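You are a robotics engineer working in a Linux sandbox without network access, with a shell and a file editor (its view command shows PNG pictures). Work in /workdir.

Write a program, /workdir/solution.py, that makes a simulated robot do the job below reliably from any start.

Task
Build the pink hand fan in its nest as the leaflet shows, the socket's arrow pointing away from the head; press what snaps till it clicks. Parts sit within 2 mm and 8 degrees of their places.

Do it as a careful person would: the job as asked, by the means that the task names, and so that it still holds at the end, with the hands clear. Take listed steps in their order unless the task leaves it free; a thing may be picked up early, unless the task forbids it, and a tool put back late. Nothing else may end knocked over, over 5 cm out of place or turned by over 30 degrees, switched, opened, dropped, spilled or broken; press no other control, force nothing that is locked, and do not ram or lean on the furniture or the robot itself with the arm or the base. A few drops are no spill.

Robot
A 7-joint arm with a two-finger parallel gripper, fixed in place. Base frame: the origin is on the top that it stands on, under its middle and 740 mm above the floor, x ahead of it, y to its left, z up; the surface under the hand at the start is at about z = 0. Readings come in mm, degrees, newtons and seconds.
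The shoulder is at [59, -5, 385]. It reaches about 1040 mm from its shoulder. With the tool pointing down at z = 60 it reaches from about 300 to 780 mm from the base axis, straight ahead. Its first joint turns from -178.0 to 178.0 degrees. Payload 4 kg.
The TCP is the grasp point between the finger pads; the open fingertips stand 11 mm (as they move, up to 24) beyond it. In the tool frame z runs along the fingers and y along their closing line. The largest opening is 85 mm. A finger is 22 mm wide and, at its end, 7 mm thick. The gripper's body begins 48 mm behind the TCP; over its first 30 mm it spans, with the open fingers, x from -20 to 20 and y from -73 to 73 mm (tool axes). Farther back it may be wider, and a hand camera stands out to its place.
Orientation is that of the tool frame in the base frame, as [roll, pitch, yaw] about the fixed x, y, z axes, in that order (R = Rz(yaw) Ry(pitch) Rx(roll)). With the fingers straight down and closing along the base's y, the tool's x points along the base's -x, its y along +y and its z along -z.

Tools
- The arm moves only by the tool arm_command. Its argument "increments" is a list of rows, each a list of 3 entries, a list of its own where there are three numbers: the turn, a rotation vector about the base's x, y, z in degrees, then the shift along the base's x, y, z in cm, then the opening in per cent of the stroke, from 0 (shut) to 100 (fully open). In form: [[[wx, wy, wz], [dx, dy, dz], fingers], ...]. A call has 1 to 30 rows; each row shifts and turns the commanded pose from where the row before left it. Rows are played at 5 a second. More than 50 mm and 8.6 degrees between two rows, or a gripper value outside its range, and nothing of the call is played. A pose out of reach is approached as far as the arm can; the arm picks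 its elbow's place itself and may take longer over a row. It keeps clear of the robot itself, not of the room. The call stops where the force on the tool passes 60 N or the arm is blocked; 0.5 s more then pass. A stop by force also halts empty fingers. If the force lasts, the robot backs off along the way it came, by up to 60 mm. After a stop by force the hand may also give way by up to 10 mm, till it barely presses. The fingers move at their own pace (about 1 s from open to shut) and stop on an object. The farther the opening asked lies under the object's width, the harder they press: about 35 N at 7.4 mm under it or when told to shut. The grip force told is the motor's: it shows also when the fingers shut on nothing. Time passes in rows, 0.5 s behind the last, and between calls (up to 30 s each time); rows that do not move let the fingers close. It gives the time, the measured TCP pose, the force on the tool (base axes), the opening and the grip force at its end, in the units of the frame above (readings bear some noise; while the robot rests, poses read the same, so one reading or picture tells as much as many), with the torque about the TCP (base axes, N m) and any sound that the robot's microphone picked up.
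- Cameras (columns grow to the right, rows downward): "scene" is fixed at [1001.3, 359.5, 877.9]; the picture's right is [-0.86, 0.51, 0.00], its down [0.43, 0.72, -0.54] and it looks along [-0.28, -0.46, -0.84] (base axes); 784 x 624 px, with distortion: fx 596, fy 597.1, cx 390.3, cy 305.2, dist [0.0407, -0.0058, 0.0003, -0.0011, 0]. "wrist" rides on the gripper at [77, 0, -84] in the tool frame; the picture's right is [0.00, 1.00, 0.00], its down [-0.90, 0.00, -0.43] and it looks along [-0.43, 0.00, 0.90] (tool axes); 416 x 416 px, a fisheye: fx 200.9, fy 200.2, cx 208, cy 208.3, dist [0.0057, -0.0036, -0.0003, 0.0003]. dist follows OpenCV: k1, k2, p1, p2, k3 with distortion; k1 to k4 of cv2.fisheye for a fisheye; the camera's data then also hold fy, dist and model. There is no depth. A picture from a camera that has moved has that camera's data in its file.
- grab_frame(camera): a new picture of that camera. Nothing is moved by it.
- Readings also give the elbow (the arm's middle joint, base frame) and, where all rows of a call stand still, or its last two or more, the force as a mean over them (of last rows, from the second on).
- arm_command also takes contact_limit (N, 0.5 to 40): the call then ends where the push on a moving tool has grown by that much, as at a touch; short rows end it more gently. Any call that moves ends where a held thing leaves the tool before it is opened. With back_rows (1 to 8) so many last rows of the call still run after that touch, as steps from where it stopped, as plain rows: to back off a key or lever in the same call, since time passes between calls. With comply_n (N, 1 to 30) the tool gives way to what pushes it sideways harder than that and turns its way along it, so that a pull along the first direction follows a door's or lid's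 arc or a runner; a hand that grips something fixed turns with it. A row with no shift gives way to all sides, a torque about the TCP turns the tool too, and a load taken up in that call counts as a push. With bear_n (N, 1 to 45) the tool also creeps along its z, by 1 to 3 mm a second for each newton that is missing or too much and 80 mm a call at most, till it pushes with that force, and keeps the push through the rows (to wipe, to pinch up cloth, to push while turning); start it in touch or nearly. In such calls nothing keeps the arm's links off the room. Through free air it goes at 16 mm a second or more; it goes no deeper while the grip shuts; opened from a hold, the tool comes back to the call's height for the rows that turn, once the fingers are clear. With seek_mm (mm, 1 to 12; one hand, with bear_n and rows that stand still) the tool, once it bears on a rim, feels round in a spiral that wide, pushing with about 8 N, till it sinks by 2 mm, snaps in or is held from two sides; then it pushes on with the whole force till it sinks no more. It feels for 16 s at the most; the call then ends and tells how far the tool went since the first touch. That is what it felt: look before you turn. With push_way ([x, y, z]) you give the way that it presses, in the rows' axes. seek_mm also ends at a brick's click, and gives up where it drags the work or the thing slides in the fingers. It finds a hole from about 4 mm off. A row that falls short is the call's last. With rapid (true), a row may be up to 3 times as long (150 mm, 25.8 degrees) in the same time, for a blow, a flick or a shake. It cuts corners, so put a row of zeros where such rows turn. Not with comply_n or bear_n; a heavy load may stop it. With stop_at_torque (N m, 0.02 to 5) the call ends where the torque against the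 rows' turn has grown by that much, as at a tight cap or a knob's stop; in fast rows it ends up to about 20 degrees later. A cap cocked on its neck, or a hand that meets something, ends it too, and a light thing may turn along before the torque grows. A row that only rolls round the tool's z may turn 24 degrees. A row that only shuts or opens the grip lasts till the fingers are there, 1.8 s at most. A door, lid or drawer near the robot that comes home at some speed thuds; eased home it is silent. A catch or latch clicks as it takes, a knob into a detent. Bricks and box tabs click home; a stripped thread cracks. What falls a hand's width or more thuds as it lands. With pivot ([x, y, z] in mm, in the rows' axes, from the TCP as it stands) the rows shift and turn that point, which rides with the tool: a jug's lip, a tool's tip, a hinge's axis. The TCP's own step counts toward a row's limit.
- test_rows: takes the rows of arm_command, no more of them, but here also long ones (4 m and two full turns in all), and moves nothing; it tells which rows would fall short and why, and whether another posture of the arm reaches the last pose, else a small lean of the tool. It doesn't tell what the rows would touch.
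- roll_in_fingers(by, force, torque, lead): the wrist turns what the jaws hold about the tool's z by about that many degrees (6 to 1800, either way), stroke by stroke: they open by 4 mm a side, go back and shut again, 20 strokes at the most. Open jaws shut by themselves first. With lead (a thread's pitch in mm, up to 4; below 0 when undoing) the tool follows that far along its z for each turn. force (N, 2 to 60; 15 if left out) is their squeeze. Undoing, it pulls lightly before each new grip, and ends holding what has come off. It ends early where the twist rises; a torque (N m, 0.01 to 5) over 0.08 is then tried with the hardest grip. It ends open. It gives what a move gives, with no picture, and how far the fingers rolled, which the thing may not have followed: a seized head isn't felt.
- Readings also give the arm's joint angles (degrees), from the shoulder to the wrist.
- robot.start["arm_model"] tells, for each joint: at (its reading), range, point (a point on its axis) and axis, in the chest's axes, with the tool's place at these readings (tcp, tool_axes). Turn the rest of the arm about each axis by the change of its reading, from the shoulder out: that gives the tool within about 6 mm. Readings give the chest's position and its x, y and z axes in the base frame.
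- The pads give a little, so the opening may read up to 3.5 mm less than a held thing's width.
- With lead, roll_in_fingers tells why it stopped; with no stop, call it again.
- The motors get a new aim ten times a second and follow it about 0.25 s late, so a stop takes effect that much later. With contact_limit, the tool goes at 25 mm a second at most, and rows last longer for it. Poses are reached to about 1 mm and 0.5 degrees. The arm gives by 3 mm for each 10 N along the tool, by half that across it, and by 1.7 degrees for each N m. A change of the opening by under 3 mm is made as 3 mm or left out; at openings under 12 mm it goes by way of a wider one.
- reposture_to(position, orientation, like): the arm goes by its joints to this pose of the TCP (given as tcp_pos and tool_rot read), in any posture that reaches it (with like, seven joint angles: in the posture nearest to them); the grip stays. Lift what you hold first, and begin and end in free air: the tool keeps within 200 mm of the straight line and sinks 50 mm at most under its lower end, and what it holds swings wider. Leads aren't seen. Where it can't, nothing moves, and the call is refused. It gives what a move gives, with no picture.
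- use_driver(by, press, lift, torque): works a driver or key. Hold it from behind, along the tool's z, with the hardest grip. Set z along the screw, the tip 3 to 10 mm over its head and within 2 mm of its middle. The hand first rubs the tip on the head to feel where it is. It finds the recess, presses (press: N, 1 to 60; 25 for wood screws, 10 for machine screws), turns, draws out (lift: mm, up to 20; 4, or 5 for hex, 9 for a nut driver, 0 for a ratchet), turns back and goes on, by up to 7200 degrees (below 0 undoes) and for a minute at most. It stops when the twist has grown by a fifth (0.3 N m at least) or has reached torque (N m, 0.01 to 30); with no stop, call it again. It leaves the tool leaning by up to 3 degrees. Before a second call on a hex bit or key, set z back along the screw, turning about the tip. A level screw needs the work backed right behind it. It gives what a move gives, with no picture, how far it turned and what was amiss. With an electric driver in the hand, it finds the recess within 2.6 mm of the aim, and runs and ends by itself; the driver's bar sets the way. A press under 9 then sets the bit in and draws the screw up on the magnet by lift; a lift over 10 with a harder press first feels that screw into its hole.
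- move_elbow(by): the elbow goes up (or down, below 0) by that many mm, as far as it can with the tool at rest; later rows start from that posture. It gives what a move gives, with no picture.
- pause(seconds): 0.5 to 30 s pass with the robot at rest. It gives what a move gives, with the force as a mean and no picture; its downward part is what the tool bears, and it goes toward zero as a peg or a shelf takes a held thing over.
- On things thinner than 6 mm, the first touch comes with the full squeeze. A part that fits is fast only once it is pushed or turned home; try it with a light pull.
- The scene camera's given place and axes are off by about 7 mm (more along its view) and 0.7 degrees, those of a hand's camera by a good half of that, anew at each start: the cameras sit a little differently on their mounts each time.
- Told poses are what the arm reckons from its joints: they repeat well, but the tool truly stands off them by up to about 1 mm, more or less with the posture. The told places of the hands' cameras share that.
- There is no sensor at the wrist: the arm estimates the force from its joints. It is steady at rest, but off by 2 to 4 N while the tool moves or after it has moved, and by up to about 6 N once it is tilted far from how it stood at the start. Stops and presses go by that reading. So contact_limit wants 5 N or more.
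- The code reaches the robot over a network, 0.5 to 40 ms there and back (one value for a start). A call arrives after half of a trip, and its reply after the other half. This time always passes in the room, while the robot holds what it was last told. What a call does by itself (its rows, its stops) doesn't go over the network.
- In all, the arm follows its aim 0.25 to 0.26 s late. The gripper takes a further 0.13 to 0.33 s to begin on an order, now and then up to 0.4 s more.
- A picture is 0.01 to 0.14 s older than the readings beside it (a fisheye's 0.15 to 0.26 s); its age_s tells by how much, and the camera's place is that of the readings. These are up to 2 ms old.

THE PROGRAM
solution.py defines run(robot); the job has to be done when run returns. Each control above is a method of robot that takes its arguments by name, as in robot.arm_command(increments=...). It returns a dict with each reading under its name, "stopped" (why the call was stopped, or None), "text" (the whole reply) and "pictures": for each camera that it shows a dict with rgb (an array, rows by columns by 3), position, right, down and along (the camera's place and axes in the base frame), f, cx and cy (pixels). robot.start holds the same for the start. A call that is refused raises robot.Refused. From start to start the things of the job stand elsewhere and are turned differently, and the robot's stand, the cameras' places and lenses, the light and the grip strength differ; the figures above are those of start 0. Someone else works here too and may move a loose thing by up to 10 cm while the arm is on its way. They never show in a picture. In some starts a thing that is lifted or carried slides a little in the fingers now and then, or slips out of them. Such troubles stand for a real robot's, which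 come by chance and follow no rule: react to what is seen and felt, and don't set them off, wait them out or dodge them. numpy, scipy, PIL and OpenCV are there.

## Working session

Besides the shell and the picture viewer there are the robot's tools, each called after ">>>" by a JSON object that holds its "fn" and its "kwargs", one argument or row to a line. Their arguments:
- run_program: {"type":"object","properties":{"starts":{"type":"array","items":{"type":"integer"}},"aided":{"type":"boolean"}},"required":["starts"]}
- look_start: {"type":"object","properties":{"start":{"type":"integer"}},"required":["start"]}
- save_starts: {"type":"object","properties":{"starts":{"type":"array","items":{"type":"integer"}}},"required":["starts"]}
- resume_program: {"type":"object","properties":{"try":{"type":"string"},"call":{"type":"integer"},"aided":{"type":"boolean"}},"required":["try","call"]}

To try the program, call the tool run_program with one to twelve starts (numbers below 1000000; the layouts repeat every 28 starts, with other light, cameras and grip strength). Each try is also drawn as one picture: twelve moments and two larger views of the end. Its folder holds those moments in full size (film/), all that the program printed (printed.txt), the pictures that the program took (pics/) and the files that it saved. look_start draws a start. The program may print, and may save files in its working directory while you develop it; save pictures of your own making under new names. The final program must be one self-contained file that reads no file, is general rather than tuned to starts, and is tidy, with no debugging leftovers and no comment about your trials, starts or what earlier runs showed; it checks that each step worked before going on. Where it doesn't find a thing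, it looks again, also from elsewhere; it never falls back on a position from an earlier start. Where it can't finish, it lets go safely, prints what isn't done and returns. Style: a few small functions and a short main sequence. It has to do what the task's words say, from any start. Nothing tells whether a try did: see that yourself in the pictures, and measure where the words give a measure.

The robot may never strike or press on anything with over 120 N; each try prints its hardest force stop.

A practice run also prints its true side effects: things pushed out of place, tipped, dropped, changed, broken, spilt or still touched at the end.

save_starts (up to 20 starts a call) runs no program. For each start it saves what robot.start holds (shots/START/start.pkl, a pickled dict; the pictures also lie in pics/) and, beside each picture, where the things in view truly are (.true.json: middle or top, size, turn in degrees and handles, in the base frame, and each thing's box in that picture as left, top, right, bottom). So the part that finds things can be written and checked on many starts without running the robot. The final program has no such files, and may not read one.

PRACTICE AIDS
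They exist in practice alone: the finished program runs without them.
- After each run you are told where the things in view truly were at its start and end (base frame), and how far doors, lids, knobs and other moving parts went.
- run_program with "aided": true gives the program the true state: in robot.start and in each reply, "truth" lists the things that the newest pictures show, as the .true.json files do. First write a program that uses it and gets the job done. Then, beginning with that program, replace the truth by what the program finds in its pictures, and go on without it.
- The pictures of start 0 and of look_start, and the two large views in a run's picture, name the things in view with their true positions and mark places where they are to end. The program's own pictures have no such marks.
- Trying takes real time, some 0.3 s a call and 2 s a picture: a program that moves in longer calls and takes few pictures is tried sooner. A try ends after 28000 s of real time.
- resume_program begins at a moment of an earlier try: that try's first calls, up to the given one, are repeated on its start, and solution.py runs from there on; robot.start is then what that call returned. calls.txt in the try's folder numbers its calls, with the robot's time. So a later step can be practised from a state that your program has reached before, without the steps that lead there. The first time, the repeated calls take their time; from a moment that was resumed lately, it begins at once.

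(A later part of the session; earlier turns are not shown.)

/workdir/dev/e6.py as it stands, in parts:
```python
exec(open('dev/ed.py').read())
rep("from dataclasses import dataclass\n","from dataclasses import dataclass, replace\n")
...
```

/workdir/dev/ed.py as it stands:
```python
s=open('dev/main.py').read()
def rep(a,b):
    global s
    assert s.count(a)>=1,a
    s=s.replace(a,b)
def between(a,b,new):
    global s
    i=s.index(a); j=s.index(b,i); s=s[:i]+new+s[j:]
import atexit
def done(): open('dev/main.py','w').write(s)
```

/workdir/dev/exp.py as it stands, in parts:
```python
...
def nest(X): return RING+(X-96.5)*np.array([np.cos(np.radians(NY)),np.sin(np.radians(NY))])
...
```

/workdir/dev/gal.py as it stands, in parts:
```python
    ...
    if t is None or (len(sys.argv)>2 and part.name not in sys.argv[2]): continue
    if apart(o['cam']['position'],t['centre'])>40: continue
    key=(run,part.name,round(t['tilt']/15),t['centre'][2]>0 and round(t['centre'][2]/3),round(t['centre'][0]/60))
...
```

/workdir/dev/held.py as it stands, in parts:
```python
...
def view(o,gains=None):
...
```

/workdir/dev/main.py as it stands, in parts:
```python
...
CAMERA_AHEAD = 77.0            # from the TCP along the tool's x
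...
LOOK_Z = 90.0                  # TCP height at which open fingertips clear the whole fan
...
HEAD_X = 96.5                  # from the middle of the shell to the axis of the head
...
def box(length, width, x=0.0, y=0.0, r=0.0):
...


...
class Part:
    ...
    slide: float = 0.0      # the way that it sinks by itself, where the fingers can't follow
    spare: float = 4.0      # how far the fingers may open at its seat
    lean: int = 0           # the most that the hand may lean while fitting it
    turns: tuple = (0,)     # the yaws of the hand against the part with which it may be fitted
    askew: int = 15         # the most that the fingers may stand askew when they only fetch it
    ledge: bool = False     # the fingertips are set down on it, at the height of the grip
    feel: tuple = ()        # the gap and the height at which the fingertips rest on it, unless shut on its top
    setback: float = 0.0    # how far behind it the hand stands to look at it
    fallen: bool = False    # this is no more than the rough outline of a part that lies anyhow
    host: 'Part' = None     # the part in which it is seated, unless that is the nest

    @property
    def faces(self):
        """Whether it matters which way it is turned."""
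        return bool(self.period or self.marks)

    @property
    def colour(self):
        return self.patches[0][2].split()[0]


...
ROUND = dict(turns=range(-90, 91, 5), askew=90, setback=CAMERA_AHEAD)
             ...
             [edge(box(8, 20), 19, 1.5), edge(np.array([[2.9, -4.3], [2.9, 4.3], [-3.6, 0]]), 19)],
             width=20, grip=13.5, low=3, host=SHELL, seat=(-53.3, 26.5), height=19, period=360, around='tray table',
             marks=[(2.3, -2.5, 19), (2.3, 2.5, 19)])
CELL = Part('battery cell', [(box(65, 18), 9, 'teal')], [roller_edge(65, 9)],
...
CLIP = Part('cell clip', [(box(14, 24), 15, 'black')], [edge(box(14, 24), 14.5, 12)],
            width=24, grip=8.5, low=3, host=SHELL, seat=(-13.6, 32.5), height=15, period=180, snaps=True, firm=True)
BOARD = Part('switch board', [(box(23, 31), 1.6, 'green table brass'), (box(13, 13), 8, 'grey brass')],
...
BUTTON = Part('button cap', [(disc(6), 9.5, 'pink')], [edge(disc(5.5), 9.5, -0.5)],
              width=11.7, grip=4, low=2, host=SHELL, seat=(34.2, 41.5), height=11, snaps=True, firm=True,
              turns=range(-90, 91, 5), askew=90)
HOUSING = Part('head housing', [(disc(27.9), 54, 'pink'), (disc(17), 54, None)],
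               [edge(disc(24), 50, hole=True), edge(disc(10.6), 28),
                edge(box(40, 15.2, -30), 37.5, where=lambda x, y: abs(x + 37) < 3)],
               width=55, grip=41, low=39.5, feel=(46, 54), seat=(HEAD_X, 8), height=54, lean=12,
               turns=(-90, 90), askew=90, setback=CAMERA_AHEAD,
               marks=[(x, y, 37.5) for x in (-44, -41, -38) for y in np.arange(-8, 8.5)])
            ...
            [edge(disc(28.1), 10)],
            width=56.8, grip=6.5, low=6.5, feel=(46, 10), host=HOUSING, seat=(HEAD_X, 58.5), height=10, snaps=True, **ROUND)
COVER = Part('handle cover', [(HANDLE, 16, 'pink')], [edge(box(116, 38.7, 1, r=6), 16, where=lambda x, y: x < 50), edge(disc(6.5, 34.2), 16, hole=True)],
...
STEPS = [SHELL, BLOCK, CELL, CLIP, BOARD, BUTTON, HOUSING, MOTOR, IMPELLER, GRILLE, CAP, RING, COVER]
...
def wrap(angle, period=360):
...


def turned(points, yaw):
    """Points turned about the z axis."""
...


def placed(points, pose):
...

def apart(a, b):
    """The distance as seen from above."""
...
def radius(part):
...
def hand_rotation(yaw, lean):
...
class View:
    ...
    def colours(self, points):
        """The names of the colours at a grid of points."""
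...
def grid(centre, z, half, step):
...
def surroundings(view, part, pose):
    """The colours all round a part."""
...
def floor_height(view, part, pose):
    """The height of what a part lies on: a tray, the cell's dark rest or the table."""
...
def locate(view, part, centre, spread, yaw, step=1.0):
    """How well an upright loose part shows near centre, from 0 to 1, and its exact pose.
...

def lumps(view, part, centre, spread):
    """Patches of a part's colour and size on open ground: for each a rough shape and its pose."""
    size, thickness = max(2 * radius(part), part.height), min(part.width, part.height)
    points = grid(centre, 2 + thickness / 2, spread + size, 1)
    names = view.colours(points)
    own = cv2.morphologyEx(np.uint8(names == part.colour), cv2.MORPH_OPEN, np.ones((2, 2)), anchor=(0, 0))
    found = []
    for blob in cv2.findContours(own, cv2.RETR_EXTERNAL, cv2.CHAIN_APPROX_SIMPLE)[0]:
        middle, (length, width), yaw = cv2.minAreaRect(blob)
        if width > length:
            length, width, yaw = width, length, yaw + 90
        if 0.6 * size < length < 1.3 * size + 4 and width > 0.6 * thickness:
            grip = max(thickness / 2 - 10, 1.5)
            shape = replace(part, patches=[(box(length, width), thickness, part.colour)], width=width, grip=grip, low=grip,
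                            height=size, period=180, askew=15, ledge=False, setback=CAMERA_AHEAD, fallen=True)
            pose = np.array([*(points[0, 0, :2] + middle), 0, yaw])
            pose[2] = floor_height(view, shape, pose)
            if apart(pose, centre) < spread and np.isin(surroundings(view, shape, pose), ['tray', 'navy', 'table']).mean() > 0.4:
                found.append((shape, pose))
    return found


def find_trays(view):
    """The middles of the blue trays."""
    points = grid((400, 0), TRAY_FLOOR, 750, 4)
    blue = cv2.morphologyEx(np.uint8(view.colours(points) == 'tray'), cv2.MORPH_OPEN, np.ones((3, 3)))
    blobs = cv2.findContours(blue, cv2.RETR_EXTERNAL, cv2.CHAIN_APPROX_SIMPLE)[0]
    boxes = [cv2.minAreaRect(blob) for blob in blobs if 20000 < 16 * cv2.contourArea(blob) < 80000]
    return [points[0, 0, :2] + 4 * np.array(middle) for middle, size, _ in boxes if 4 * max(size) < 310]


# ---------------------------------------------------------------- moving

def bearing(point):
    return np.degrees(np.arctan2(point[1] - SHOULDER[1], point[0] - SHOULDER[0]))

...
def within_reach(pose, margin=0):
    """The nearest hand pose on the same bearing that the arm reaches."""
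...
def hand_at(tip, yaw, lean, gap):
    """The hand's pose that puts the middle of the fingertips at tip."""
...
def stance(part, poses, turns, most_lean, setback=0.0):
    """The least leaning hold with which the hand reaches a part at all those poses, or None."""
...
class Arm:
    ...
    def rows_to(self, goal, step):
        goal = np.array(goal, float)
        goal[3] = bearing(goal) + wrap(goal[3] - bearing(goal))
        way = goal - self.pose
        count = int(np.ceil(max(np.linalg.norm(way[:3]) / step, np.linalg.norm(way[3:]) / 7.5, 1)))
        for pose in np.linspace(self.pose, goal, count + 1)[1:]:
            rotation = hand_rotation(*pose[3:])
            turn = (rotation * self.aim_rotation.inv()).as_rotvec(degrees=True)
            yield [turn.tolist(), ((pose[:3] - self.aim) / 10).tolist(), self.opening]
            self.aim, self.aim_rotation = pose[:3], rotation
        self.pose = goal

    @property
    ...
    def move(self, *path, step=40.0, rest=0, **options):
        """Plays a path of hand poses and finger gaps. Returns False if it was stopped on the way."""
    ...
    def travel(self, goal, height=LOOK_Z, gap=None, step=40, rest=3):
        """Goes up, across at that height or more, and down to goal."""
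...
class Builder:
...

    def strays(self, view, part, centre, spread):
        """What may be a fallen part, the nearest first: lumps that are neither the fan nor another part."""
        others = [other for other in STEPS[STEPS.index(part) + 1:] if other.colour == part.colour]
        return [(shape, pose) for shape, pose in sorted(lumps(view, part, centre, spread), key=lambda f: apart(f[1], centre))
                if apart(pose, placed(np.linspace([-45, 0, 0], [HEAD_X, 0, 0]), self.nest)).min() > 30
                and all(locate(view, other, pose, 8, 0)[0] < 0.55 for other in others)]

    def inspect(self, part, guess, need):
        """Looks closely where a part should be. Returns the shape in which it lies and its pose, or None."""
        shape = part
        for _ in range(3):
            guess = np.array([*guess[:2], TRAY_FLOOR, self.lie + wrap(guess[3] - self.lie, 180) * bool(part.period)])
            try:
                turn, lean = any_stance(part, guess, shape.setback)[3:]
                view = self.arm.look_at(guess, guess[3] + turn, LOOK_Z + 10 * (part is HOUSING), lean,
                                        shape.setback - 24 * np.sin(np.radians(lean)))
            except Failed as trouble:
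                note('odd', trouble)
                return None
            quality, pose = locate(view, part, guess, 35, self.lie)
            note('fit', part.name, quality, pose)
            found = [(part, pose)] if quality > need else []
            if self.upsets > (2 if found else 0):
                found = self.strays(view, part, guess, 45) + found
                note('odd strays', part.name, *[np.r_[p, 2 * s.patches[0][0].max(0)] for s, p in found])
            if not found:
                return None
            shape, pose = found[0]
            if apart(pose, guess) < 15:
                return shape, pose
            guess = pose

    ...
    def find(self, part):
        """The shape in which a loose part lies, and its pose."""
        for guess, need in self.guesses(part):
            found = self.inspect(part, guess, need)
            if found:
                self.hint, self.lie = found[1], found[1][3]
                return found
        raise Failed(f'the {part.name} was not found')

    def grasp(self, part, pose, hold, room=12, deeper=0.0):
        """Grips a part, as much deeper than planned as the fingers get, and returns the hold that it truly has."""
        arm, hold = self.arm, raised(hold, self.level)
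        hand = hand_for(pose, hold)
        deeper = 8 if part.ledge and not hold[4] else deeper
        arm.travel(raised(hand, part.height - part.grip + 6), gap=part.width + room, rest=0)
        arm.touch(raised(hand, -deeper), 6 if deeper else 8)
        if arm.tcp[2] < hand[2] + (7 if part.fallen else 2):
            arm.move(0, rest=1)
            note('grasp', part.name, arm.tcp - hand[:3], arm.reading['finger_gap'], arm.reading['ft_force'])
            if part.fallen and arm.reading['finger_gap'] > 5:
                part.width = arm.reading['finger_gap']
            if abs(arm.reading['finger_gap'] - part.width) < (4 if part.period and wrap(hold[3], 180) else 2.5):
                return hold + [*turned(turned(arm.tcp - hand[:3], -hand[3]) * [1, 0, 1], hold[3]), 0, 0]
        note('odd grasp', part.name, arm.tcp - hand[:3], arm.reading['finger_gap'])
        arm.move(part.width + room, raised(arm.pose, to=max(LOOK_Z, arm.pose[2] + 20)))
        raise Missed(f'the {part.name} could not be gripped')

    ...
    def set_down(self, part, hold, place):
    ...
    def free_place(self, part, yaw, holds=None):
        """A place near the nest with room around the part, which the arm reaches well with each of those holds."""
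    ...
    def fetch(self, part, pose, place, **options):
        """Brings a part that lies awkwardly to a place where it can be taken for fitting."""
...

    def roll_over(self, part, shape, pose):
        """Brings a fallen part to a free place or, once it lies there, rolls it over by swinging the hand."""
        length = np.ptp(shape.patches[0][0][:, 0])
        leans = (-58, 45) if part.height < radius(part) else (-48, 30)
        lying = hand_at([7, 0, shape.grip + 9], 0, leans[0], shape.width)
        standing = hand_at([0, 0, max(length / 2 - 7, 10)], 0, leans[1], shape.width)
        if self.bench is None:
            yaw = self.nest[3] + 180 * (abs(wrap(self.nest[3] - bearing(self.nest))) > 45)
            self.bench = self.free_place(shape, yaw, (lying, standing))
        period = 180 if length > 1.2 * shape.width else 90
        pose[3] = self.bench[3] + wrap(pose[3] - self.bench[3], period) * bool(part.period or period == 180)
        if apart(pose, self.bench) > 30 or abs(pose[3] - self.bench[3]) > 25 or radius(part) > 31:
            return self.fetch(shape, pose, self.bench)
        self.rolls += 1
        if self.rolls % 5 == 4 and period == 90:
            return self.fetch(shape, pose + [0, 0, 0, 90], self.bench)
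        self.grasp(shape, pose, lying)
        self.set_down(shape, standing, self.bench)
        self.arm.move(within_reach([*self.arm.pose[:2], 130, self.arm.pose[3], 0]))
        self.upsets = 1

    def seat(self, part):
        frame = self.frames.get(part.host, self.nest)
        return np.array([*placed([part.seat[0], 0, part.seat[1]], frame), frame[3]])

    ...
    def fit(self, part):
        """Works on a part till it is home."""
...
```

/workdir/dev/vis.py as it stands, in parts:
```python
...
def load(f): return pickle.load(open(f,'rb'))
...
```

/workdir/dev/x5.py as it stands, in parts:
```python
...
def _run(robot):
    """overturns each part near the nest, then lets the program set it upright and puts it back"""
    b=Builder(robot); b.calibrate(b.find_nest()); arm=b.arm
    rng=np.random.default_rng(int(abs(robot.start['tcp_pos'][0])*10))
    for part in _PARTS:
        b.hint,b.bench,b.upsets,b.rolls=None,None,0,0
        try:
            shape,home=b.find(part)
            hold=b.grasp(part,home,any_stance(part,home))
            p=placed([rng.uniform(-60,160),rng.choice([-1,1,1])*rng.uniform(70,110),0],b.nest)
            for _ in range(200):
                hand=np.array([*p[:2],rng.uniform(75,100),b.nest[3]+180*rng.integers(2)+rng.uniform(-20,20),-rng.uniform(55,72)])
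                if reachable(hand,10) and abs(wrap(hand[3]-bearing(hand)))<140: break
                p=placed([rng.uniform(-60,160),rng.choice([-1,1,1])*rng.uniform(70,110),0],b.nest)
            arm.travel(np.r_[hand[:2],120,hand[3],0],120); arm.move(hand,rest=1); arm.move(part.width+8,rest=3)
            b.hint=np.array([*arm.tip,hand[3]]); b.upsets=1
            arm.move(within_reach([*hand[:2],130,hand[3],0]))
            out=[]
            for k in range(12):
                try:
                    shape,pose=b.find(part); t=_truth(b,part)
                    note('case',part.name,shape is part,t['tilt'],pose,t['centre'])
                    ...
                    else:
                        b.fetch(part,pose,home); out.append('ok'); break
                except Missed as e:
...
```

View /workdir/v/a.png

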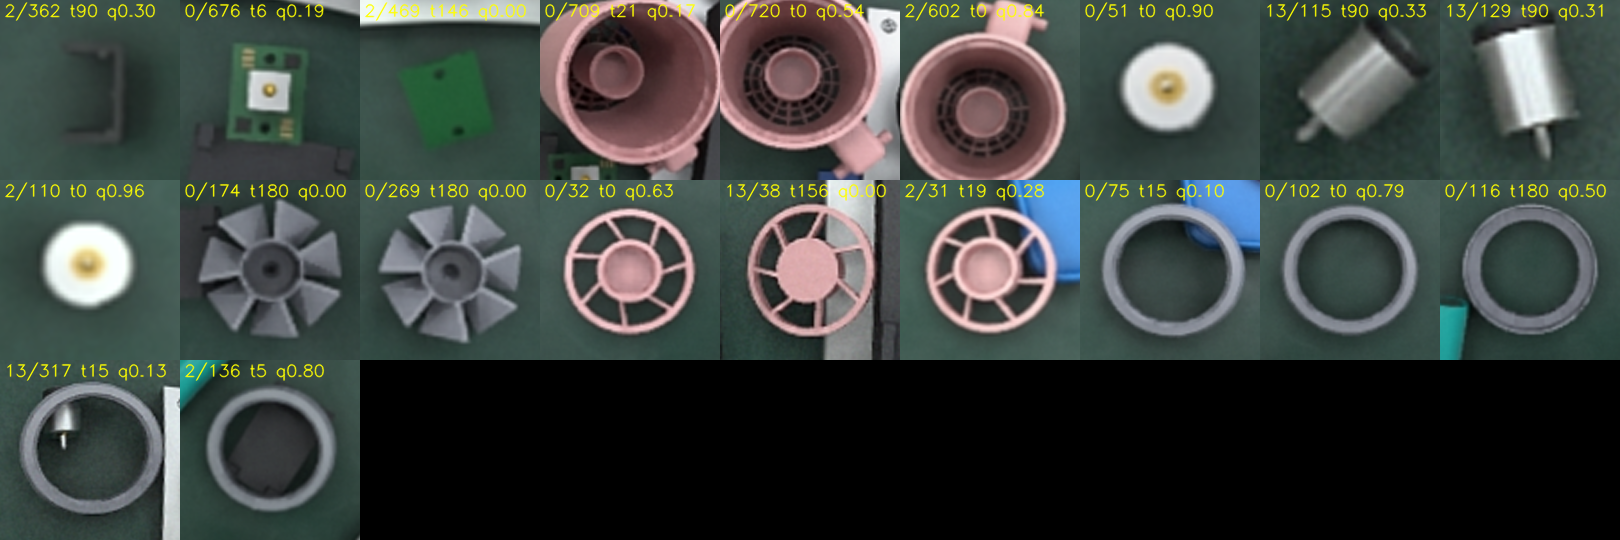

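```bash
cd /workdir && sed -i 's/>40: continue/>90: continue/' dev/gal.py && sed -i 's/^    if key in seen or .*/    if key in seen: continue/' dev/gal.py && python dev/gal.py 037 "socket block,button cap,cell clip,display cap"
```

```text
28
```

View /workdir/v/a.png

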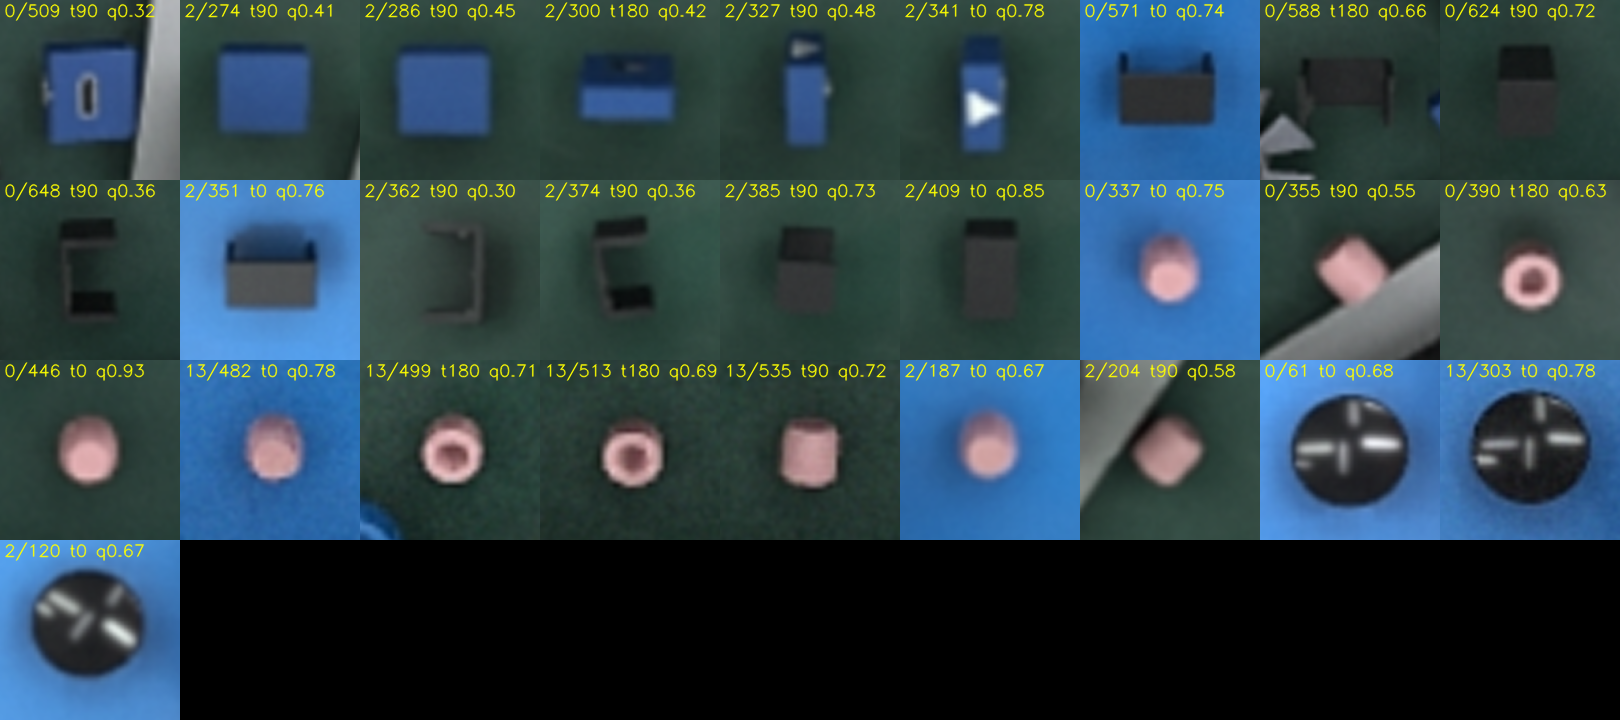

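```bash
cd /workdir && grep -h "odd grasp" runs/037_start2/log.txt runs/037_start0/log.txt | cut -c1-90 | awk '{k=$4$5; if (c[k]++<4) print}'; grep -A12 " 676 " runs/037_start0/log.txt | cut -c1-150 | head -30; grep -B3 -A3 STOP runs/037_start0/log.txt | cut -c1-170
```

```text
  37 odd grasp front grille [3.55 0.66 8.43] 62.80
  44 odd grasp front grille [3.25 -0.44 8.70] 62.80
  49 odd grasp front grille [1.65 0.06 9.80] 62.40
  54 odd grasp front grille [0.45 0.06 9.60] 62.40
 122 odd grasp display cap [0.70 -0.13 6.47] 35.70
 210 odd grasp button cap [-0.11 -0.90 14.81] 25.20
 215 odd grasp button cap [-0.41 -0.40 14.80] 23.50
 220 odd grasp button cap [0.29 -1.00 14.80] 23.50
 225 odd grasp button cap [0.19 -0.20 14.40] 24.40
  63 odd grasp display cap [1.15 -0.09 6.17] 36.00
  80 odd grasp front ring [-0.13 -0.34 -0.33] 59.70
  86 odd grasp front ring [-0.08 0.00 -0.23] 59.70
 192 odd grasp impeller [3.06 1.15 14.45] 27.70
 208 odd grasp impeller [-1.13 -0.56 14.33] 33.30
 234 odd grasp impeller [-0.16 0.83 14.66] 28.70
 239 odd grasp impeller [-0.12 -3.35 11.30] 37.60
 263 odd grasp impeller [1.53 0.86 7.46] 33.30
 273 odd grasp impeller [2.97 0.12 9.39] 38.30
 305 odd grasp impeller [-0.53 1.49 14.66] 28.70
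 310 odd grasp impeller [1.61 1.69 14.22] 33.30
 334 odd grasp impeller [0.91 1.60 14.57] 29.70
 482 odd grasp socket block [1.27 0.66 10.35] 28.10
 496 odd grasp socket block [0.01 0.74 6.73] 0.00
 520 odd grasp socket block [0.77 -0.26 6.41] 0.00
 526 odd grasp socket block [-0.23 -0.06 6.38] 0.00
 676 fit switch board 0.19 [588.3 -137.7 0.00 166.8]
 676 odd strays switch board
 688 candidate switch board 0.32 [587.5 -136.1 0.00 -16.73]
 690 fit switch board 0.24 [590.1 -138.3 0.00 168.9]
 690 odd strays switch board
 696 candidate switch board 0.28 [587.4 -136.8 0.00 -17.38]
 698 fit switch board 0.22 [590.0 -138.1 0.00 169.0]
 698 odd strays switch board
 698 candidate head housing 0.82 [781.0 182.3 4.00 93.91]
 700 fit head housing 0.90 [780.9 182.1 4.00 93.81]
 703 grasp head housing [1.02 0.17 0.46] 56.10 [-0.20 -1.70 2.10]
 709 fit head housing 0.17 [601.3 -96.61 0.00 240.5]
 709 odd strays head housing [602.1 -93.81 0.00 90.00 73.00 73.00]
 711 fit head housing 0.20 [600.8 -96.01 0.00 235.9]
 449 grasp button cap [-0.02 0.07 -0.30] 11.60 [-0.30 -0.70 -0.90]
 452 carried button cap None 11.60
 455 candidate socket block 0.84 [691.3 -427.8 4.00 91.01]
 456 STOP stopped in row 17: the force on the tool passed its limit at 60 N (the readings are from after the stop); the commanded pose is now the measured one
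 456 odd unwind False
 461 fit socket block 0.82 [691.8 -428.2 4.00 91.03]
 464 grasp socket block [-0.07 0.39 -0.59] 20.10 [-0.40 -0.70 0.70]
```

```bash
cd /workdir && cat > /tmp/m.py <<'E'
exec(open('dev/ds.py').read())
L=load('runs/037_start0/log.pkl')
for l in L:
    if l[0]!='note' and l[0]!='grab_frame' and 453<=l[1]<=457: r=l[3]; print(l[1],l[0][:5],r['tcp_pos'],r['tool_rot'],np.round(r['joint angles']),r['finger_gap'],r['ft_force'],r['elbow'],len(l[2].get('increments',[])))
L=load('runs/037_start13/log.pkl')
for l in L:
    if l[0]!='note' and l[0]!='grab_frame' and 546<=l[1]: r=l[3]; print(l[1],l[0][:5],r['tcp_pos'],r['tool_rot'],np.round(r['joint angles']),r['finger_gap'],r['ft_force'],r['elbow'],len(l[2].get('increments',[])))
E
python /tmp/m.py
cat > dev/e7.py <<'E'
exec(open('dev/ed.py').read())
between("def lumps(","def find_trays",'''def lumps(view, part, centre, spread):
    """The outlines of the patches that have a part's colour and about its size."""
    size, thickness = max(2 * radius(part), part.height), min(part.width, part.height)
    points = grid(centre, 2 + thickness / 2, spread + size, 1)
    own = cv2.morphologyEx(np.uint8(view.colours(points) == part.colour), cv2.MORPH_OPEN, np.ones((2, 2)), anchor=(1, 1))
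    own = cv2.morphologyEx(own, cv2.MORPH_CLOSE, np.ones((5, 5)))
    for blob in cv2.findContours(own, cv2.RETR_EXTERNAL, cv2.CHAIN_APPROX_SIMPLE)[0]:
        width, length = sorted(cv2.minAreaRect(blob)[1])
        if 0.6 * size < length < 1.3 * size + 4 and width > 0.6 * thickness:
            yield points[0, 0, :2] - 1 + cv2.convexHull(blob)[:, 0]


def rough_shape(view, part, outline, liked):
    """A box round an outline and its pose, so turned that there is room for the fingers at its sides."""
    thickness = min(part.width, part.height)
    options = []
    for yaw, aside in product(liked + np.arange(-90, 90, 7.5), (0, -6, 6)):
        own = turned(outline, -yaw)
        length, width = np.ptp(own, axis=0)
        pose = np.array([*turned((own.min(0) + own.max(0)) / 2 + [aside, 0], yaw), 0, yaw])
        feet = list(product((-13, -6, 0, 6, 13), width / 2 + np.array([4, 9, 15]), [8]))
        names = view.colours(placed(np.vstack([feet, np.multiply(feet, [1, -1, 1])]), pose)[None])
        room = max(np.mean(names == 'table'), np.mean(names == 'tray'))
        narrow = np.log(length / width) * (-1 if part.flat and not part.period else 1)
        options.append((room + 0.25 * narrow - 0.01 * abs(aside) - 0.0015 * abs(yaw - liked) - 0.4 * length * width / cv2.contourArea(np.float32(outline)) - (width > 70),
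                        length, width, pose))
    _, length, width, pose = max(options, key=lambda option: option[0])
    grip = max(thickness / 2 - 10, 1.5)
    shape = replace(part, patches=[(box(length, width), thickness, part.colour)], width=width, grip=grip, low=grip,
                    height=max(length, part.height), period=180, askew=15, ledge=False, setback=CAMERA_AHEAD, fallen=True)
    pose[2] = floor_height(view, shape, pose)
    return shape, pose


''')
rep('''    @property
    def colour(self):''','''    @property
    def flat(self):
        return self.height < radius(self)

    @property
    def colour(self):''')
between("    def strays(self","    def inspect(self",'''    def strays(self, view, part, centre, spread):
        """What may be a fallen part, the nearest first: lumps on open ground that are neither the fan nor another part."""
        others = [other for other in STEPS[STEPS.index(part) + 1:] if other.colour == part.colour]
        fan = placed(np.linspace([-45, 0, 0], [HEAD_X, 0, 0]), self.nest)
        found = [rough_shape(view, part, outline, self.lie) for outline in lumps(view, part, centre, spread)]
        return [(shape, pose) for shape, pose in sorted(found, key=lambda f: apart(f[1], centre))
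                if apart(pose, centre) < spread and apart(pose, fan).min() > 30
                and np.isin(surroundings(view, shape, pose), ['tray', 'navy', 'table']).mean() > 0.4
                and all(locate(view, other, pose, 8, 0)[0] < 0.55 for other in others)]

''')
rep("            if self.upsets > (2 if found else 0):","            if self.upsets > (2 if quality > part.sure else 0):")
rep("    fallen: bool = False ","    sure: float = 0.55      # how well it has to show on the table, after a fall, to be taken as upright\n    fallen: bool = False ")
rep("around='tray table',\n","around='tray table', sure=0.6,\n")
rep("period=180, snaps=True, firm=True)","period=180, snaps=True, firm=True, sure=0.77)")
rep("height=11, snaps=True, firm=True,\n","height=11, snaps=True, firm=True, sure=0.78,\n")
rep("height=10, snaps=True, **ROUND)","height=10, snaps=True, sure=0.62, **ROUND)")
rep("(7 if part.fallen else 2)","(12 if part.fallen else 2)")
between("    def roll_over(self","    def seat(self",'''    def roll_over(self, part, shape, pose):
        """Brings a fallen part to a free place or, once it lies there, rolls it over by swinging the hand."""
        arm, leans = self.arm, (-62, 46) if part.flat else (-55, 38)
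        lying = hand_at([7, 0, shape.grip + 9], 0, leans[0], shape.width)
        standing = hand_at([0, 0, max(np.ptp(shape.patches[0][0][:, 0]) / 2 - 7, 10)], 0, leans[1], shape.width)
        if self.bench is None:
            yaw = self.nest[3] + 180 * (abs(wrap(self.nest[3] - bearing(self.nest))) > 45)
            self.bench = self.free_place(shape, yaw, (lying, standing))
        self.lie = self.bench[3]
        pose[3] = self.lie + wrap(pose[3] - self.lie, 180)
        if apart(pose, self.bench) > 30 or abs(pose[3] - self.lie) > 25 or radius(part) > 31:
            return self.fetch(shape, pose, self.bench)
        arm.travel(within_reach([*pose[:2], LOOK_Z, pose[3], 0]))
        self.grasp(shape, pose, lying)
        self.set_down(shape, standing, self.bench)
        arm.move(within_reach([*arm.pose[:2], 130, arm.pose[3], 0]))
        self.upsets, self.rolls = 1, self.rolls + 1
        self.lie += 90 * (self.rolls % 4 == 3)

''')
rep("self.hint, self.lie = found[1], found[1][3]","self.hint, self.lie = found[1], found[1][3] + 50 * found[0].fallen")
rep('''        count = int(np.ceil(max(np.linalg.norm(way[:3]) / step, np.linalg.norm(way[3:]) / 7.5, 1)))
        for pose in np.linspace(self.pose, goal, count + 1)[1:]:
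            rotation = hand_rotation(*pose[3:])
            turn = (rotation * self.aim_rotation.inv()).as_rotvec(degrees=True)
            yield [turn.tolist(), ((pose[:3] - self.aim) / 10).tolist(), self.opening]
            self.aim, self.aim_rotation = pose[:3], rotation
''','''        count = int(np.ceil(max(np.linalg.norm(way[:3]) / step, np.linalg.norm(way[3:]) / 7.5, 1)))
        for pose in np.linspace(self.pose, goal, count + 1)[1:]:
            rotation = hand_rotation(*pose[3:])
            turn, shift = (rotation * self.aim_rotation.inv()).as_rotvec(degrees=True), (pose[:3] - self.aim) / 10
            split = int(max(np.linalg.norm(turn) / 8.5, np.linalg.norm(shift) / 4.9)) + 1
            yield from [[(turn / split).tolist(), (shift / split).tolist(), self.opening]] * split
            self.aim, self.aim_rotation = pose[:3], rotation
''')
done()
E
python dev/e7.py
python - <<'E'
s=open('/workdir/dev/x5.py').read()
s=s.replace("arm.travel(np.r_[hand[:2],120,hand[3],0],120)","arm.travel(np.r_[hand[:2],120,hand[3],0],120)")
s=s.replace("""        b.hint,b.bench,b.upsets,b.rolls=None,None,0,0
""","""        b.hint,b.bench,b.upsets,b.rolls=None,None,0,0; out=[]
""").replace("            out=[]\n","").replace("range(12)","range(10)")
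s=s.replace("""                        b.fetch(part,pose,home); out.append('ok'); break""","""                        if part is HOUSING: home=np.r_[placed([0,0,0],np.r_[b.trays[0] if apart(b.trays[0],home)>apart(b.trays[1],home) else b.trays[1],0,0])[:2]*0+home[:2],home[2:]]
                        b.fetch(part,pose,home); out.append('ok'); break""".replace("                        if part is HOUSING: home=np.r_[placed([0,0,0],np.r_[b.trays[0] if apart(b.trays[0],home)>apart(b.trays[1],home) else b.trays[1],0,0])[:2]*0+home[:2],home[2:]]\n",""))
s=s.replace("    for part in _PARTS:","""    shape,pose=b.find(HOUSING); hold=stance(HOUSING,[pose,b.seat(HOUSING)],HOUSING.turns,12)
    b.hint=None
    if HOUSING not in _PARTS: b.fit(HOUSING)
    for part in rng.permutation(_PARTS):""").replace("    shape,pose=b.find(HOUSING); hold=stance(HOUSING,[pose,b.seat(HOUSING)],HOUSING.turns,12)\n    b.hint=None\n","")
open('/workdir/dev/x5.py','w').write(s)
E
(cat dev/main.py dev/dbg.py dev/x5.py; echo "_PARTS=[GRILLE,MOTOR,CAP,RING,IMPELLER]") > solution.py; python -c "import ast;ast.parse(open('solution.py').read())"
```

```text
453 arm_c [625.0, -415.4, 31.4] [-179.9, -0.2, 144.7] [ -22.   87.   67.   36.  -69.   80. -160.] 11.6 [1.1, -1.7, 0.9] [447.1, -164.9, 404.0] 12
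454 arm_c [624.9, -415.3, 31.3] [-179.9, -0.2, 144.6] [ -22.   87.   67.   36.  -69.   80. -160.] 15.5 [0.9, -1.6, 0.0] [447.1, -164.9, 404.0] 2
455 arm_c [624.8, -415.3, 62.0] [-179.9, -0.1, 144.6] [ -22.   84.   67.   37.  -68.   82. -160.] 15.5 [-0.1, -1.6, -0.8] [446.1, -161.9, 423.9] 3
456 arm_c [666.0, -407.4, 101.7] [-176.9, 1.8, -116.0] [-24.  81.  59.  28. -62.  82. -67.] 85.1 [1.5, 1.3, 0.6] [437.2, -176.9, 447.0] 30
457 arm_c [602.6, -365.4, 367.0] [179.7, 2.7, -116.1] [-24.  59.  61.  26. -54. 107. -69.] 85.1 [0.4, 0.8, -0.7] [389.0, -158.1, 594.1] 7
546 arm_c [577.7, 13.7, 130.0] [179.8, -0.1, -90.3] [ -25.   58.  -49.   90. -130.  -57.   50.] 15.6 [0.8, 1.8, -1.4] [378.9, -158.0, 610.0] 4
547 arm_c [577.6, 13.4, 370.6] [-180.0, 0.0, -90.2] [ -28.   42.  -61.   71. -144.  -86.   62.] 15.6 [-0.4, 1.0, 0.3] [303.1, -138.1, 699.9] 6
548 arm_c [653.2, -15.9, 369.3] [179.8, 0.1, -93.3] [ -21.   51.  -56.   50. -140.  -94.   68.] 15.6 [-0.1, -0.1, -0.3] [360.1, -123.1, 653.1] 3
549 repos [682.6, -67.3, 403.6] [-110.4, 6.6, -65.5] [-71.  56. -75. 108. -96.   2.  60.] 15.6 [2.3, 1.8, -2.2] [162.1, -329.9, 625.2] 0
```

>>> {"fn": "run_program", "kwargs": {
  "starts": [3,4,9,13],
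  "aided": true
}}

```text
start 3: the program ran to its end; ended at 404 s after 210 calls; force stops 0; side effects: none; picture: runs/038_start3/film.png
truly, at the start (base frame, mm): ribbed handle shell middle [733.0, -323.0, 11.0], turned 86.0 degrees; charging socket block middle [725.0, -433.0, 14.0], turned 86.0 degrees; fan battery cell middle [569.0, -42.0, 9.0], turned 110.0 degrees; switch board middle [669.0, -274.0, 10.0], turned 86.0 degrees; head housing middle [713.0, 171.0, 31.0], turned 116.0 degrees; small motor middle [685.0, 263.0, 19.0], turned 116.0 degrees; front grille middle [602.0, 103.0, 8.0], turned 116.0 degrees; cell clip middle [664.0, -343.0, 11.0], turned 86.0 degrees; button cap middle [659.0, -413.0, 10.0], turned 86.0 degrees; loose impeller middle [632.0, 223.0, 12.0], turned 116.0 degrees; display cap middle [659.0, 133.0, 8.0], turned 116.0 degrees; front ring middle [560.0, 183.0, 9.0], turned 116.0 degrees; handle cover middle [599.0, -339.0, 13.0], turned 86.0 degrees; boxed wrist strap middle [384.0, 246.0, 14.0], turned 90.0 degrees; boxed wrist strap middle [386.0, 297.0, 14.0], turned 89.0 degrees; boxed wrist strap middle [386.0, 349.0, 14.0], turned 88.0 degrees
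truly, at the end (base frame, mm): ribbed handle shell middle [733.0, -323.0, 11.0], turned 86.0 degrees; charging socket block middle [725.0, -433.0, 14.0], turned 86.0 degrees; fan battery cell middle [569.0, -42.0, 9.0], turned 110.0 degrees; switch board middle [669.0, -274.0, 10.0], turned 86.0 degrees; head housing middle [715.0, -27.0, 35.0], turned 90.0 degrees; small motor middle [654.0, -193.0, 8.0], turned 45.0 degrees; front grille middle [618.0, -29.0, 4.0], turned -18.0 degrees; cell clip middle [664.0, -343.0, 11.0], turned 86.0 degrees; button cap middle [659.0, -413.0, 10.0], turned 86.0 degrees; loose impeller middle [662.0, -174.0, 18.0], turned -12.0 degrees; display cap middle [712.0, 166.0, 8.0], turned 121.0 degrees; front ring middle [561.0, 181.0, 9.0], turned 98.0 degrees; handle cover middle [599.0, -339.0, 13.0], turned 86.0 degrees; head parts tray middle [641.0, 172.0, 7.0], turned 116.0 degrees; hand fan leaflet middle [421.0, -213.0, 133.0], turned 89.0 degrees; handle parts tray middle [667.0, -344.0, 7.0], turned 86.0 degrees
motor the motor was not found([654.0, -193.0, 8.0], 90)
impeller L31! the impeller was not found([662.0, -174.0, 18.0], 31)
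display cap the display cap could not be gripped([712.0, 166.0, 8.0], 0)
front ring U3 ok
front grille U0 ok

start 4: the program ran to its end; ended at 545 s after 258 calls; force stops 0; side effects: none; picture: runs/038_start4/film.png
truly, at the start (base frame, mm): ribbed handle shell middle [703.0, -137.0, 11.0], turned -173.0 degrees; charging socket block middle [812.0, -123.0, 14.0], turned -173.0 degrees; fan battery cell middle [463.0, -392.0, 9.0], turned 160.0 degrees; switch board middle [667.0, -210.0, 10.0], turned -173.0 degrees; head housing middle [228.0, -192.0, 31.0], turned -156.0 degrees; small motor middle [135.0, -216.0, 19.0], turned -156.0 degrees; front grille middle [291.0, -306.0, 8.0], turned -156.0 degrees; cell clip middle [736.0, -201.0, 11.0], turned -173.0 degrees; button cap middle [806.0, -193.0, 10.0], turned -173.0 degrees; loose impeller middle [173.0, -271.0, 12.0], turned -156.0 degrees; display cap middle [263.0, -247.0, 8.0], turned -156.0 degrees; front ring middle [210.0, -345.0, 9.0], turned -156.0 degrees; handle cover middle [744.0, -266.0, 13.0], turned -173.0 degrees; handle parts tray middle [736.0, -199.0, 7.0], turned -173.0 degrees
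truly, at the end (base frame, mm): ribbed handle shell middle [703.0, -137.0, 11.0], turned -173.0 degrees; charging socket block middle [812.0, -123.0, 14.0], turned -173.0 degrees; fan battery cell middle [463.0, -392.0, 9.0], turned 160.0 degrees; switch board middle [667.0, -210.0, 10.0], turned -173.0 degrees; head housing middle [425.0, -235.0, 35.0], turned -180.0 degrees; small motor middle [136.0, -220.0, 19.0], turned 56.0 degrees; front grille middle [291.0, -306.0, 8.0], turned 133.0 degrees; cell clip middle [736.0, -201.0, 11.0], turned -173.0 degrees; button cap middle [806.0, -193.0, 10.0], turned -173.0 degrees; loose impeller middle [173.0, -271.0, 12.0], turned -172.0 degrees; display cap middle [263.0, -248.0, 8.0], turned -141.0 degrees; front ring middle [210.0, -346.0, 9.0], turned -138.0 degrees; handle cover middle [744.0, -266.0, 13.0], turned -173.0 degrees; head parts tray middle [224.0, -265.0, 7.0], turned -156.0 degrees; boxed wrist strap middle [103.0, -564.0, 14.0], turned 179.0 degrees; boxed wrist strap middle [154.0, -566.0, 14.0], turned -180.0 degrees
front grille L0 U0 ok
front ring U9 miss U10 miss U3 ok
display cap U180 L180 L180 U0 ok
impeller U10 miss L10 U0 ok
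motor L90 L90 L90 U0 ok

start 9: the program ran to its end; ended at 508 s after 237 calls; force stops 0; side effects: pressed on wallx- with the arm or base; picture: runs/038_start9/film.png
truly, at the start (base frame, mm): ribbed handle shell middle [653.0, 274.0, 11.0], turned 136.0 degrees; charging socket block middle [732.0, 198.0, 14.0], turned 136.0 degrees; fan battery cell middle [334.0, 320.0, 9.0], turned 122.0 degrees; switch board middle [573.0, 256.0, 10.0], turned 136.0 degrees; head housing middle [405.0, 642.0, 31.0], turned 122.0 degrees; small motor middle [368.0, 730.0, 19.0], turned 122.0 degrees; front grille middle [302.0, 562.0, 8.0], turned 122.0 degrees; cell clip middle [624.0, 208.0, 11.0], turned 136.0 degrees; button cap middle [674.0, 160.0, 10.0], turned 136.0 degrees; loose impeller middle [319.0, 684.0, 12.0], turned 122.0 degrees; display cap middle [356.0, 598.0, 8.0], turned 122.0 degrees; front ring middle [251.0, 636.0, 9.0], turned 122.0 degrees; handle cover middle [579.0, 161.0, 13.0], turned 136.0 degrees; hand fan leaflet middle [213.0, 193.0, 133.0], turned 132.0 degrees; boxed wrist strap middle [-8.0, 410.0, 14.0], turned 135.0 degrees; boxed wrist strap middle [-43.0, 447.0, 14.0], turned 134.0 degrees
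truly, at the end (base frame, mm): ribbed handle shell middle [653.0, 274.0, 11.0], turned 136.0 degrees; charging socket block middle [732.0, 198.0, 14.0], turned 136.0 degrees; fan battery cell middle [334.0, 320.0, 9.0], turned 122.0 degrees; switch board middle [573.0, 256.0, 10.0], turned 136.0 degrees; head housing middle [419.0, 452.0, 35.0], turned 135.0 degrees; small motor middle [368.0, 730.0, 19.0], turned 122.0 degrees; front grille middle [395.0, 211.0, 13.0], turned -162.0 degrees; cell clip middle [624.0, 208.0, 11.0], turned 136.0 degrees; button cap middle [674.0, 160.0, 10.0], turned 136.0 degrees; loose impeller middle [417.0, 201.0, 8.0], turned -100.0 degrees; display cap middle [356.0, 598.0, 8.0], turned -62.0 degrees; front ring middle [252.0, 637.0, 9.0], turned 110.0 degrees; handle cover middle [579.0, 161.0, 13.0], turned 136.0 degrees; head parts tray middle [333.0, 635.0, 7.0], turned 122.0 degrees; boxed wrist strap middle [-8.0, 410.0, 14.0], turned 135.0 degrees; boxed wrist strap middle [-43.0, 447.0, 14.0], turned 134.0 degrees
impeller L5 U0 ok
display cap U0 ok
front grille L9 U0 ok
front ring L4! L4! L4! L4! U4 ok
motor the motor could not be gripped([368.0, 730.0, 19.0], 0)

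start 13: the program ran to its end; ended at 942 s after 449 calls; force stops 0; side effects: none; picture: runs/038_start13/film.png
truly, at the start (base frame, mm): ribbed handle shell middle [704.0, -220.0, 11.0], turned 92.0 degrees; charging socket block middle [708.0, -330.0, 14.0], turned 92.0 degrees; fan battery cell middle [562.0, -43.0, 12.0], turned 90.0 degrees; switch board middle [635.0, -177.0, 10.0], turned 92.0 degrees; head housing middle [706.0, 249.0, 31.0], turned 72.0 degrees; small motor middle [749.0, 334.0, 19.0], turned 72.0 degrees; front grille middle [578.0, 278.0, 8.0], turned 72.0 degrees; cell clip middle [637.0, -247.0, 11.0], turned 92.0 degrees; button cap middle [640.0, -317.0, 10.0], turned 92.0 degrees; loose impeller middle [683.0, 342.0, 12.0], turned 72.0 degrees; display cap middle [640.0, 259.0, 8.0], turned 72.0 degrees; front ring middle [603.0, 364.0, 9.0], turned 72.0 degrees; handle cover middle [572.0, -250.0, 13.0], turned 92.0 degrees; hand fan leaflet middle [383.0, 15.0, 133.0], turned 89.0 degrees; handle parts tray middle [640.0, -247.0, 7.0], turned 92.0 degrees
truly, at the end (base frame, mm): ribbed handle shell middle [704.0, -220.0, 11.0], turned 92.0 degrees; charging socket block middle [708.0, -330.0, 14.0], turned 92.0 degrees; fan battery cell middle [560.0, -43.0, 12.0], turned 86.0 degrees; switch board middle [635.0, -177.0, 10.0], turned 92.0 degrees; head housing middle [667.0, 74.0, 35.0], turned 95.0 degrees; small motor middle [710.0, 258.0, 12.0], turned 99.0 degrees; front grille middle [586.0, 83.0, 4.0], turned 24.0 degrees; cell clip middle [637.0, -247.0, 11.0], turned 92.0 degrees; button cap middle [640.0, -317.0, 10.0], turned 92.0 degrees; loose impeller middle [521.0, 1.0,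 8.0], turned 170.0 degrees; display cap middle [640.0, 259.0, 8.0], turned -137.0 degrees; front ring middle [579.0, 73.0, 10.0], turned 165.0 degrees; handle cover middle [572.0, -250.0, 13.0], turned 92.0 degrees; head parts tray middle [654.0, 300.0, 7.0], turned 72.0 degrees; hand fan leaflet middle [375.0, 12.0, 133.0], turned 90.0 degrees; handle parts tray middle [640.0, -247.0, 7.0], turned 92.0 degrees
motor L90 L90 U0 ok
impeller L0 L0 L0 L180! miss L180 L180! miss L180 L0 L180 L180
display cap U0 ok
front ring L0 L0 L0 L0 L0 L0 L0 L0 L0 L0
front grille L19 L0 L0 L0! miss L0! miss L0! miss L0! miss L0! miss L0! miss L0! miss
```

```bash
cd /workdir && python dev/gal.py 038; grep -E "case|odd|free|STOP" runs/038_start13/log.txt | grep -v strays | cut -c1-130 | sed -n '1,40p'; grep -E "STOP|unwind" runs/038_start{3,4,9}/log.txt | cut -c1-150
```

```text
54
  46 case motor False 90 [590.6 74.68 0.00 71.35] [591.0 73.00 8.00]
  48 free place [52.09 134.0 0.00] 53.54 39.17
  59 case motor False 90 [530.5 38.29 0.00 270.0] [530.0 37.00 8.00]
  71 case motor True 0 [531.9 43.57 0.00 270.0] [532.0 43.00 15.00]
  93 case impeller False 0 [564.5 73.01 0.00 270.0] [564.0 73.00 8.00]
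  96 free place [36.09 144.0 0.00] 42.78 27.93
 106 case impeller False 0 [526.7 26.55 0.00 225.0] [522.0 22.00 8.00]
 116 case impeller False 0 [522.5 17.30 0.00 270.0] [521.0 17.00 8.00]
 132 case impeller False 180 [533.2 -11.47 0.00 285.0] [532.0 9.00 8.00]
 134 odd grasp impeller [0.23 0.07 17.86] 39.60
 141 case impeller False 180 [524.2 3.50 0.00 210.0] [532.0 9.00 8.00]
 153 case impeller False 180 [527.1 46.40 0.00 277.5] [528.0 32.00 8.00]
 157 odd grasp impeller [-0.38 0.23 9.60] 0.00
 174 case impeller False 180 [525.8 15.79 0.00 270.0] [524.0 15.00 8.00]
 188 case impeller False 0 [525.5 4.30 0.00 270.0] [524.0 3.00 8.00]
 202 case impeller False 180 [522.9 8.29 0.00 360.0] [522.0 7.00 8.00]
 213 case impeller False 180 [521.5 22.79 0.00 270.0] [521.0 22.00 8.00]
 230 STOP stopped in row 9: the arm was blocked (upper arm on something outside); the commanded pose is now the measured one
 236 case display cap True 0 [584.9 52.26 0.00 270.0] [584.0 52.00 4.00]
 266 case front ring False 0 [586.3 86.68 0.00 337.5] [586.0 86.00 5.00]
 268 free place [32.05 83.98 0.00] 36.00 27.01
 278 case front ring False 0 [582.2 20.86 0.00 210.0] [582.0 20.00 5.00]
 288 case front ring False 0 [582.5 19.23 0.00 210.0] [582.0 18.00 5.00]
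 298 case front ring False 0 [582.4 19.30 0.00 210.0] [582.0 18.00 5.00]
 308 case front ring False 0 [582.1 17.98 0.00 210.0] [582.0 17.00 5.00]
 318 case front ring False 0 [582.1 19.51 0.00 217.5] [582.0 19.00 5.00]
 328 case front ring False 0 [581.8 18.51 0.00 210.0] [581.0 18.00 5.00]
 338 case front ring False 0 [582.3 19.88 0.00 217.5] [582.0 19.00 5.00]
 348 case front ring False 0 [582.1 18.92 0.00 217.5] [582.0 18.00 5.00]
 358 case front ring False 0 [581.6 19.02 0.00 210.0] [581.0 18.00 5.00]
 379 case front grille False 19 [577.1 7.07 0.00 232.5] [577.0 7.00 17.00]
 381 free place [102.1 87.94 0.00] 40.00 26.53
 392 case front grille False 0 [582.6 87.79 0.00 322.5] [581.0 87.00 15.00]
 402 case front grille False 0 [579.3 89.62 0.00 285.0] [579.0 89.00 15.00]
 416 case front grille False 0 [596.2 97.67 0.00 232.5] [586.0 83.00 4.00]
 418 odd grasp front grille [0.37 0.03 15.10] 57.20
 421 case front grille False 0 [596.4 97.14 0.00 232.5] [586.0 83.00 4.00]
 423 odd grasp front grille [-0.62 -0.64 14.63] 58.00
 426 case front grille False 0 [596.7 97.26 0.00 232.5] [586.0 83.00 4.00]
 428 odd grasp front grille [0.27 0.04 16.83] 59.20
runs/038_start9/log.txt: 175 STOP stopped in row 2: the arm was blocked (upper arm on something outside); the commanded pose is now the measured one
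```

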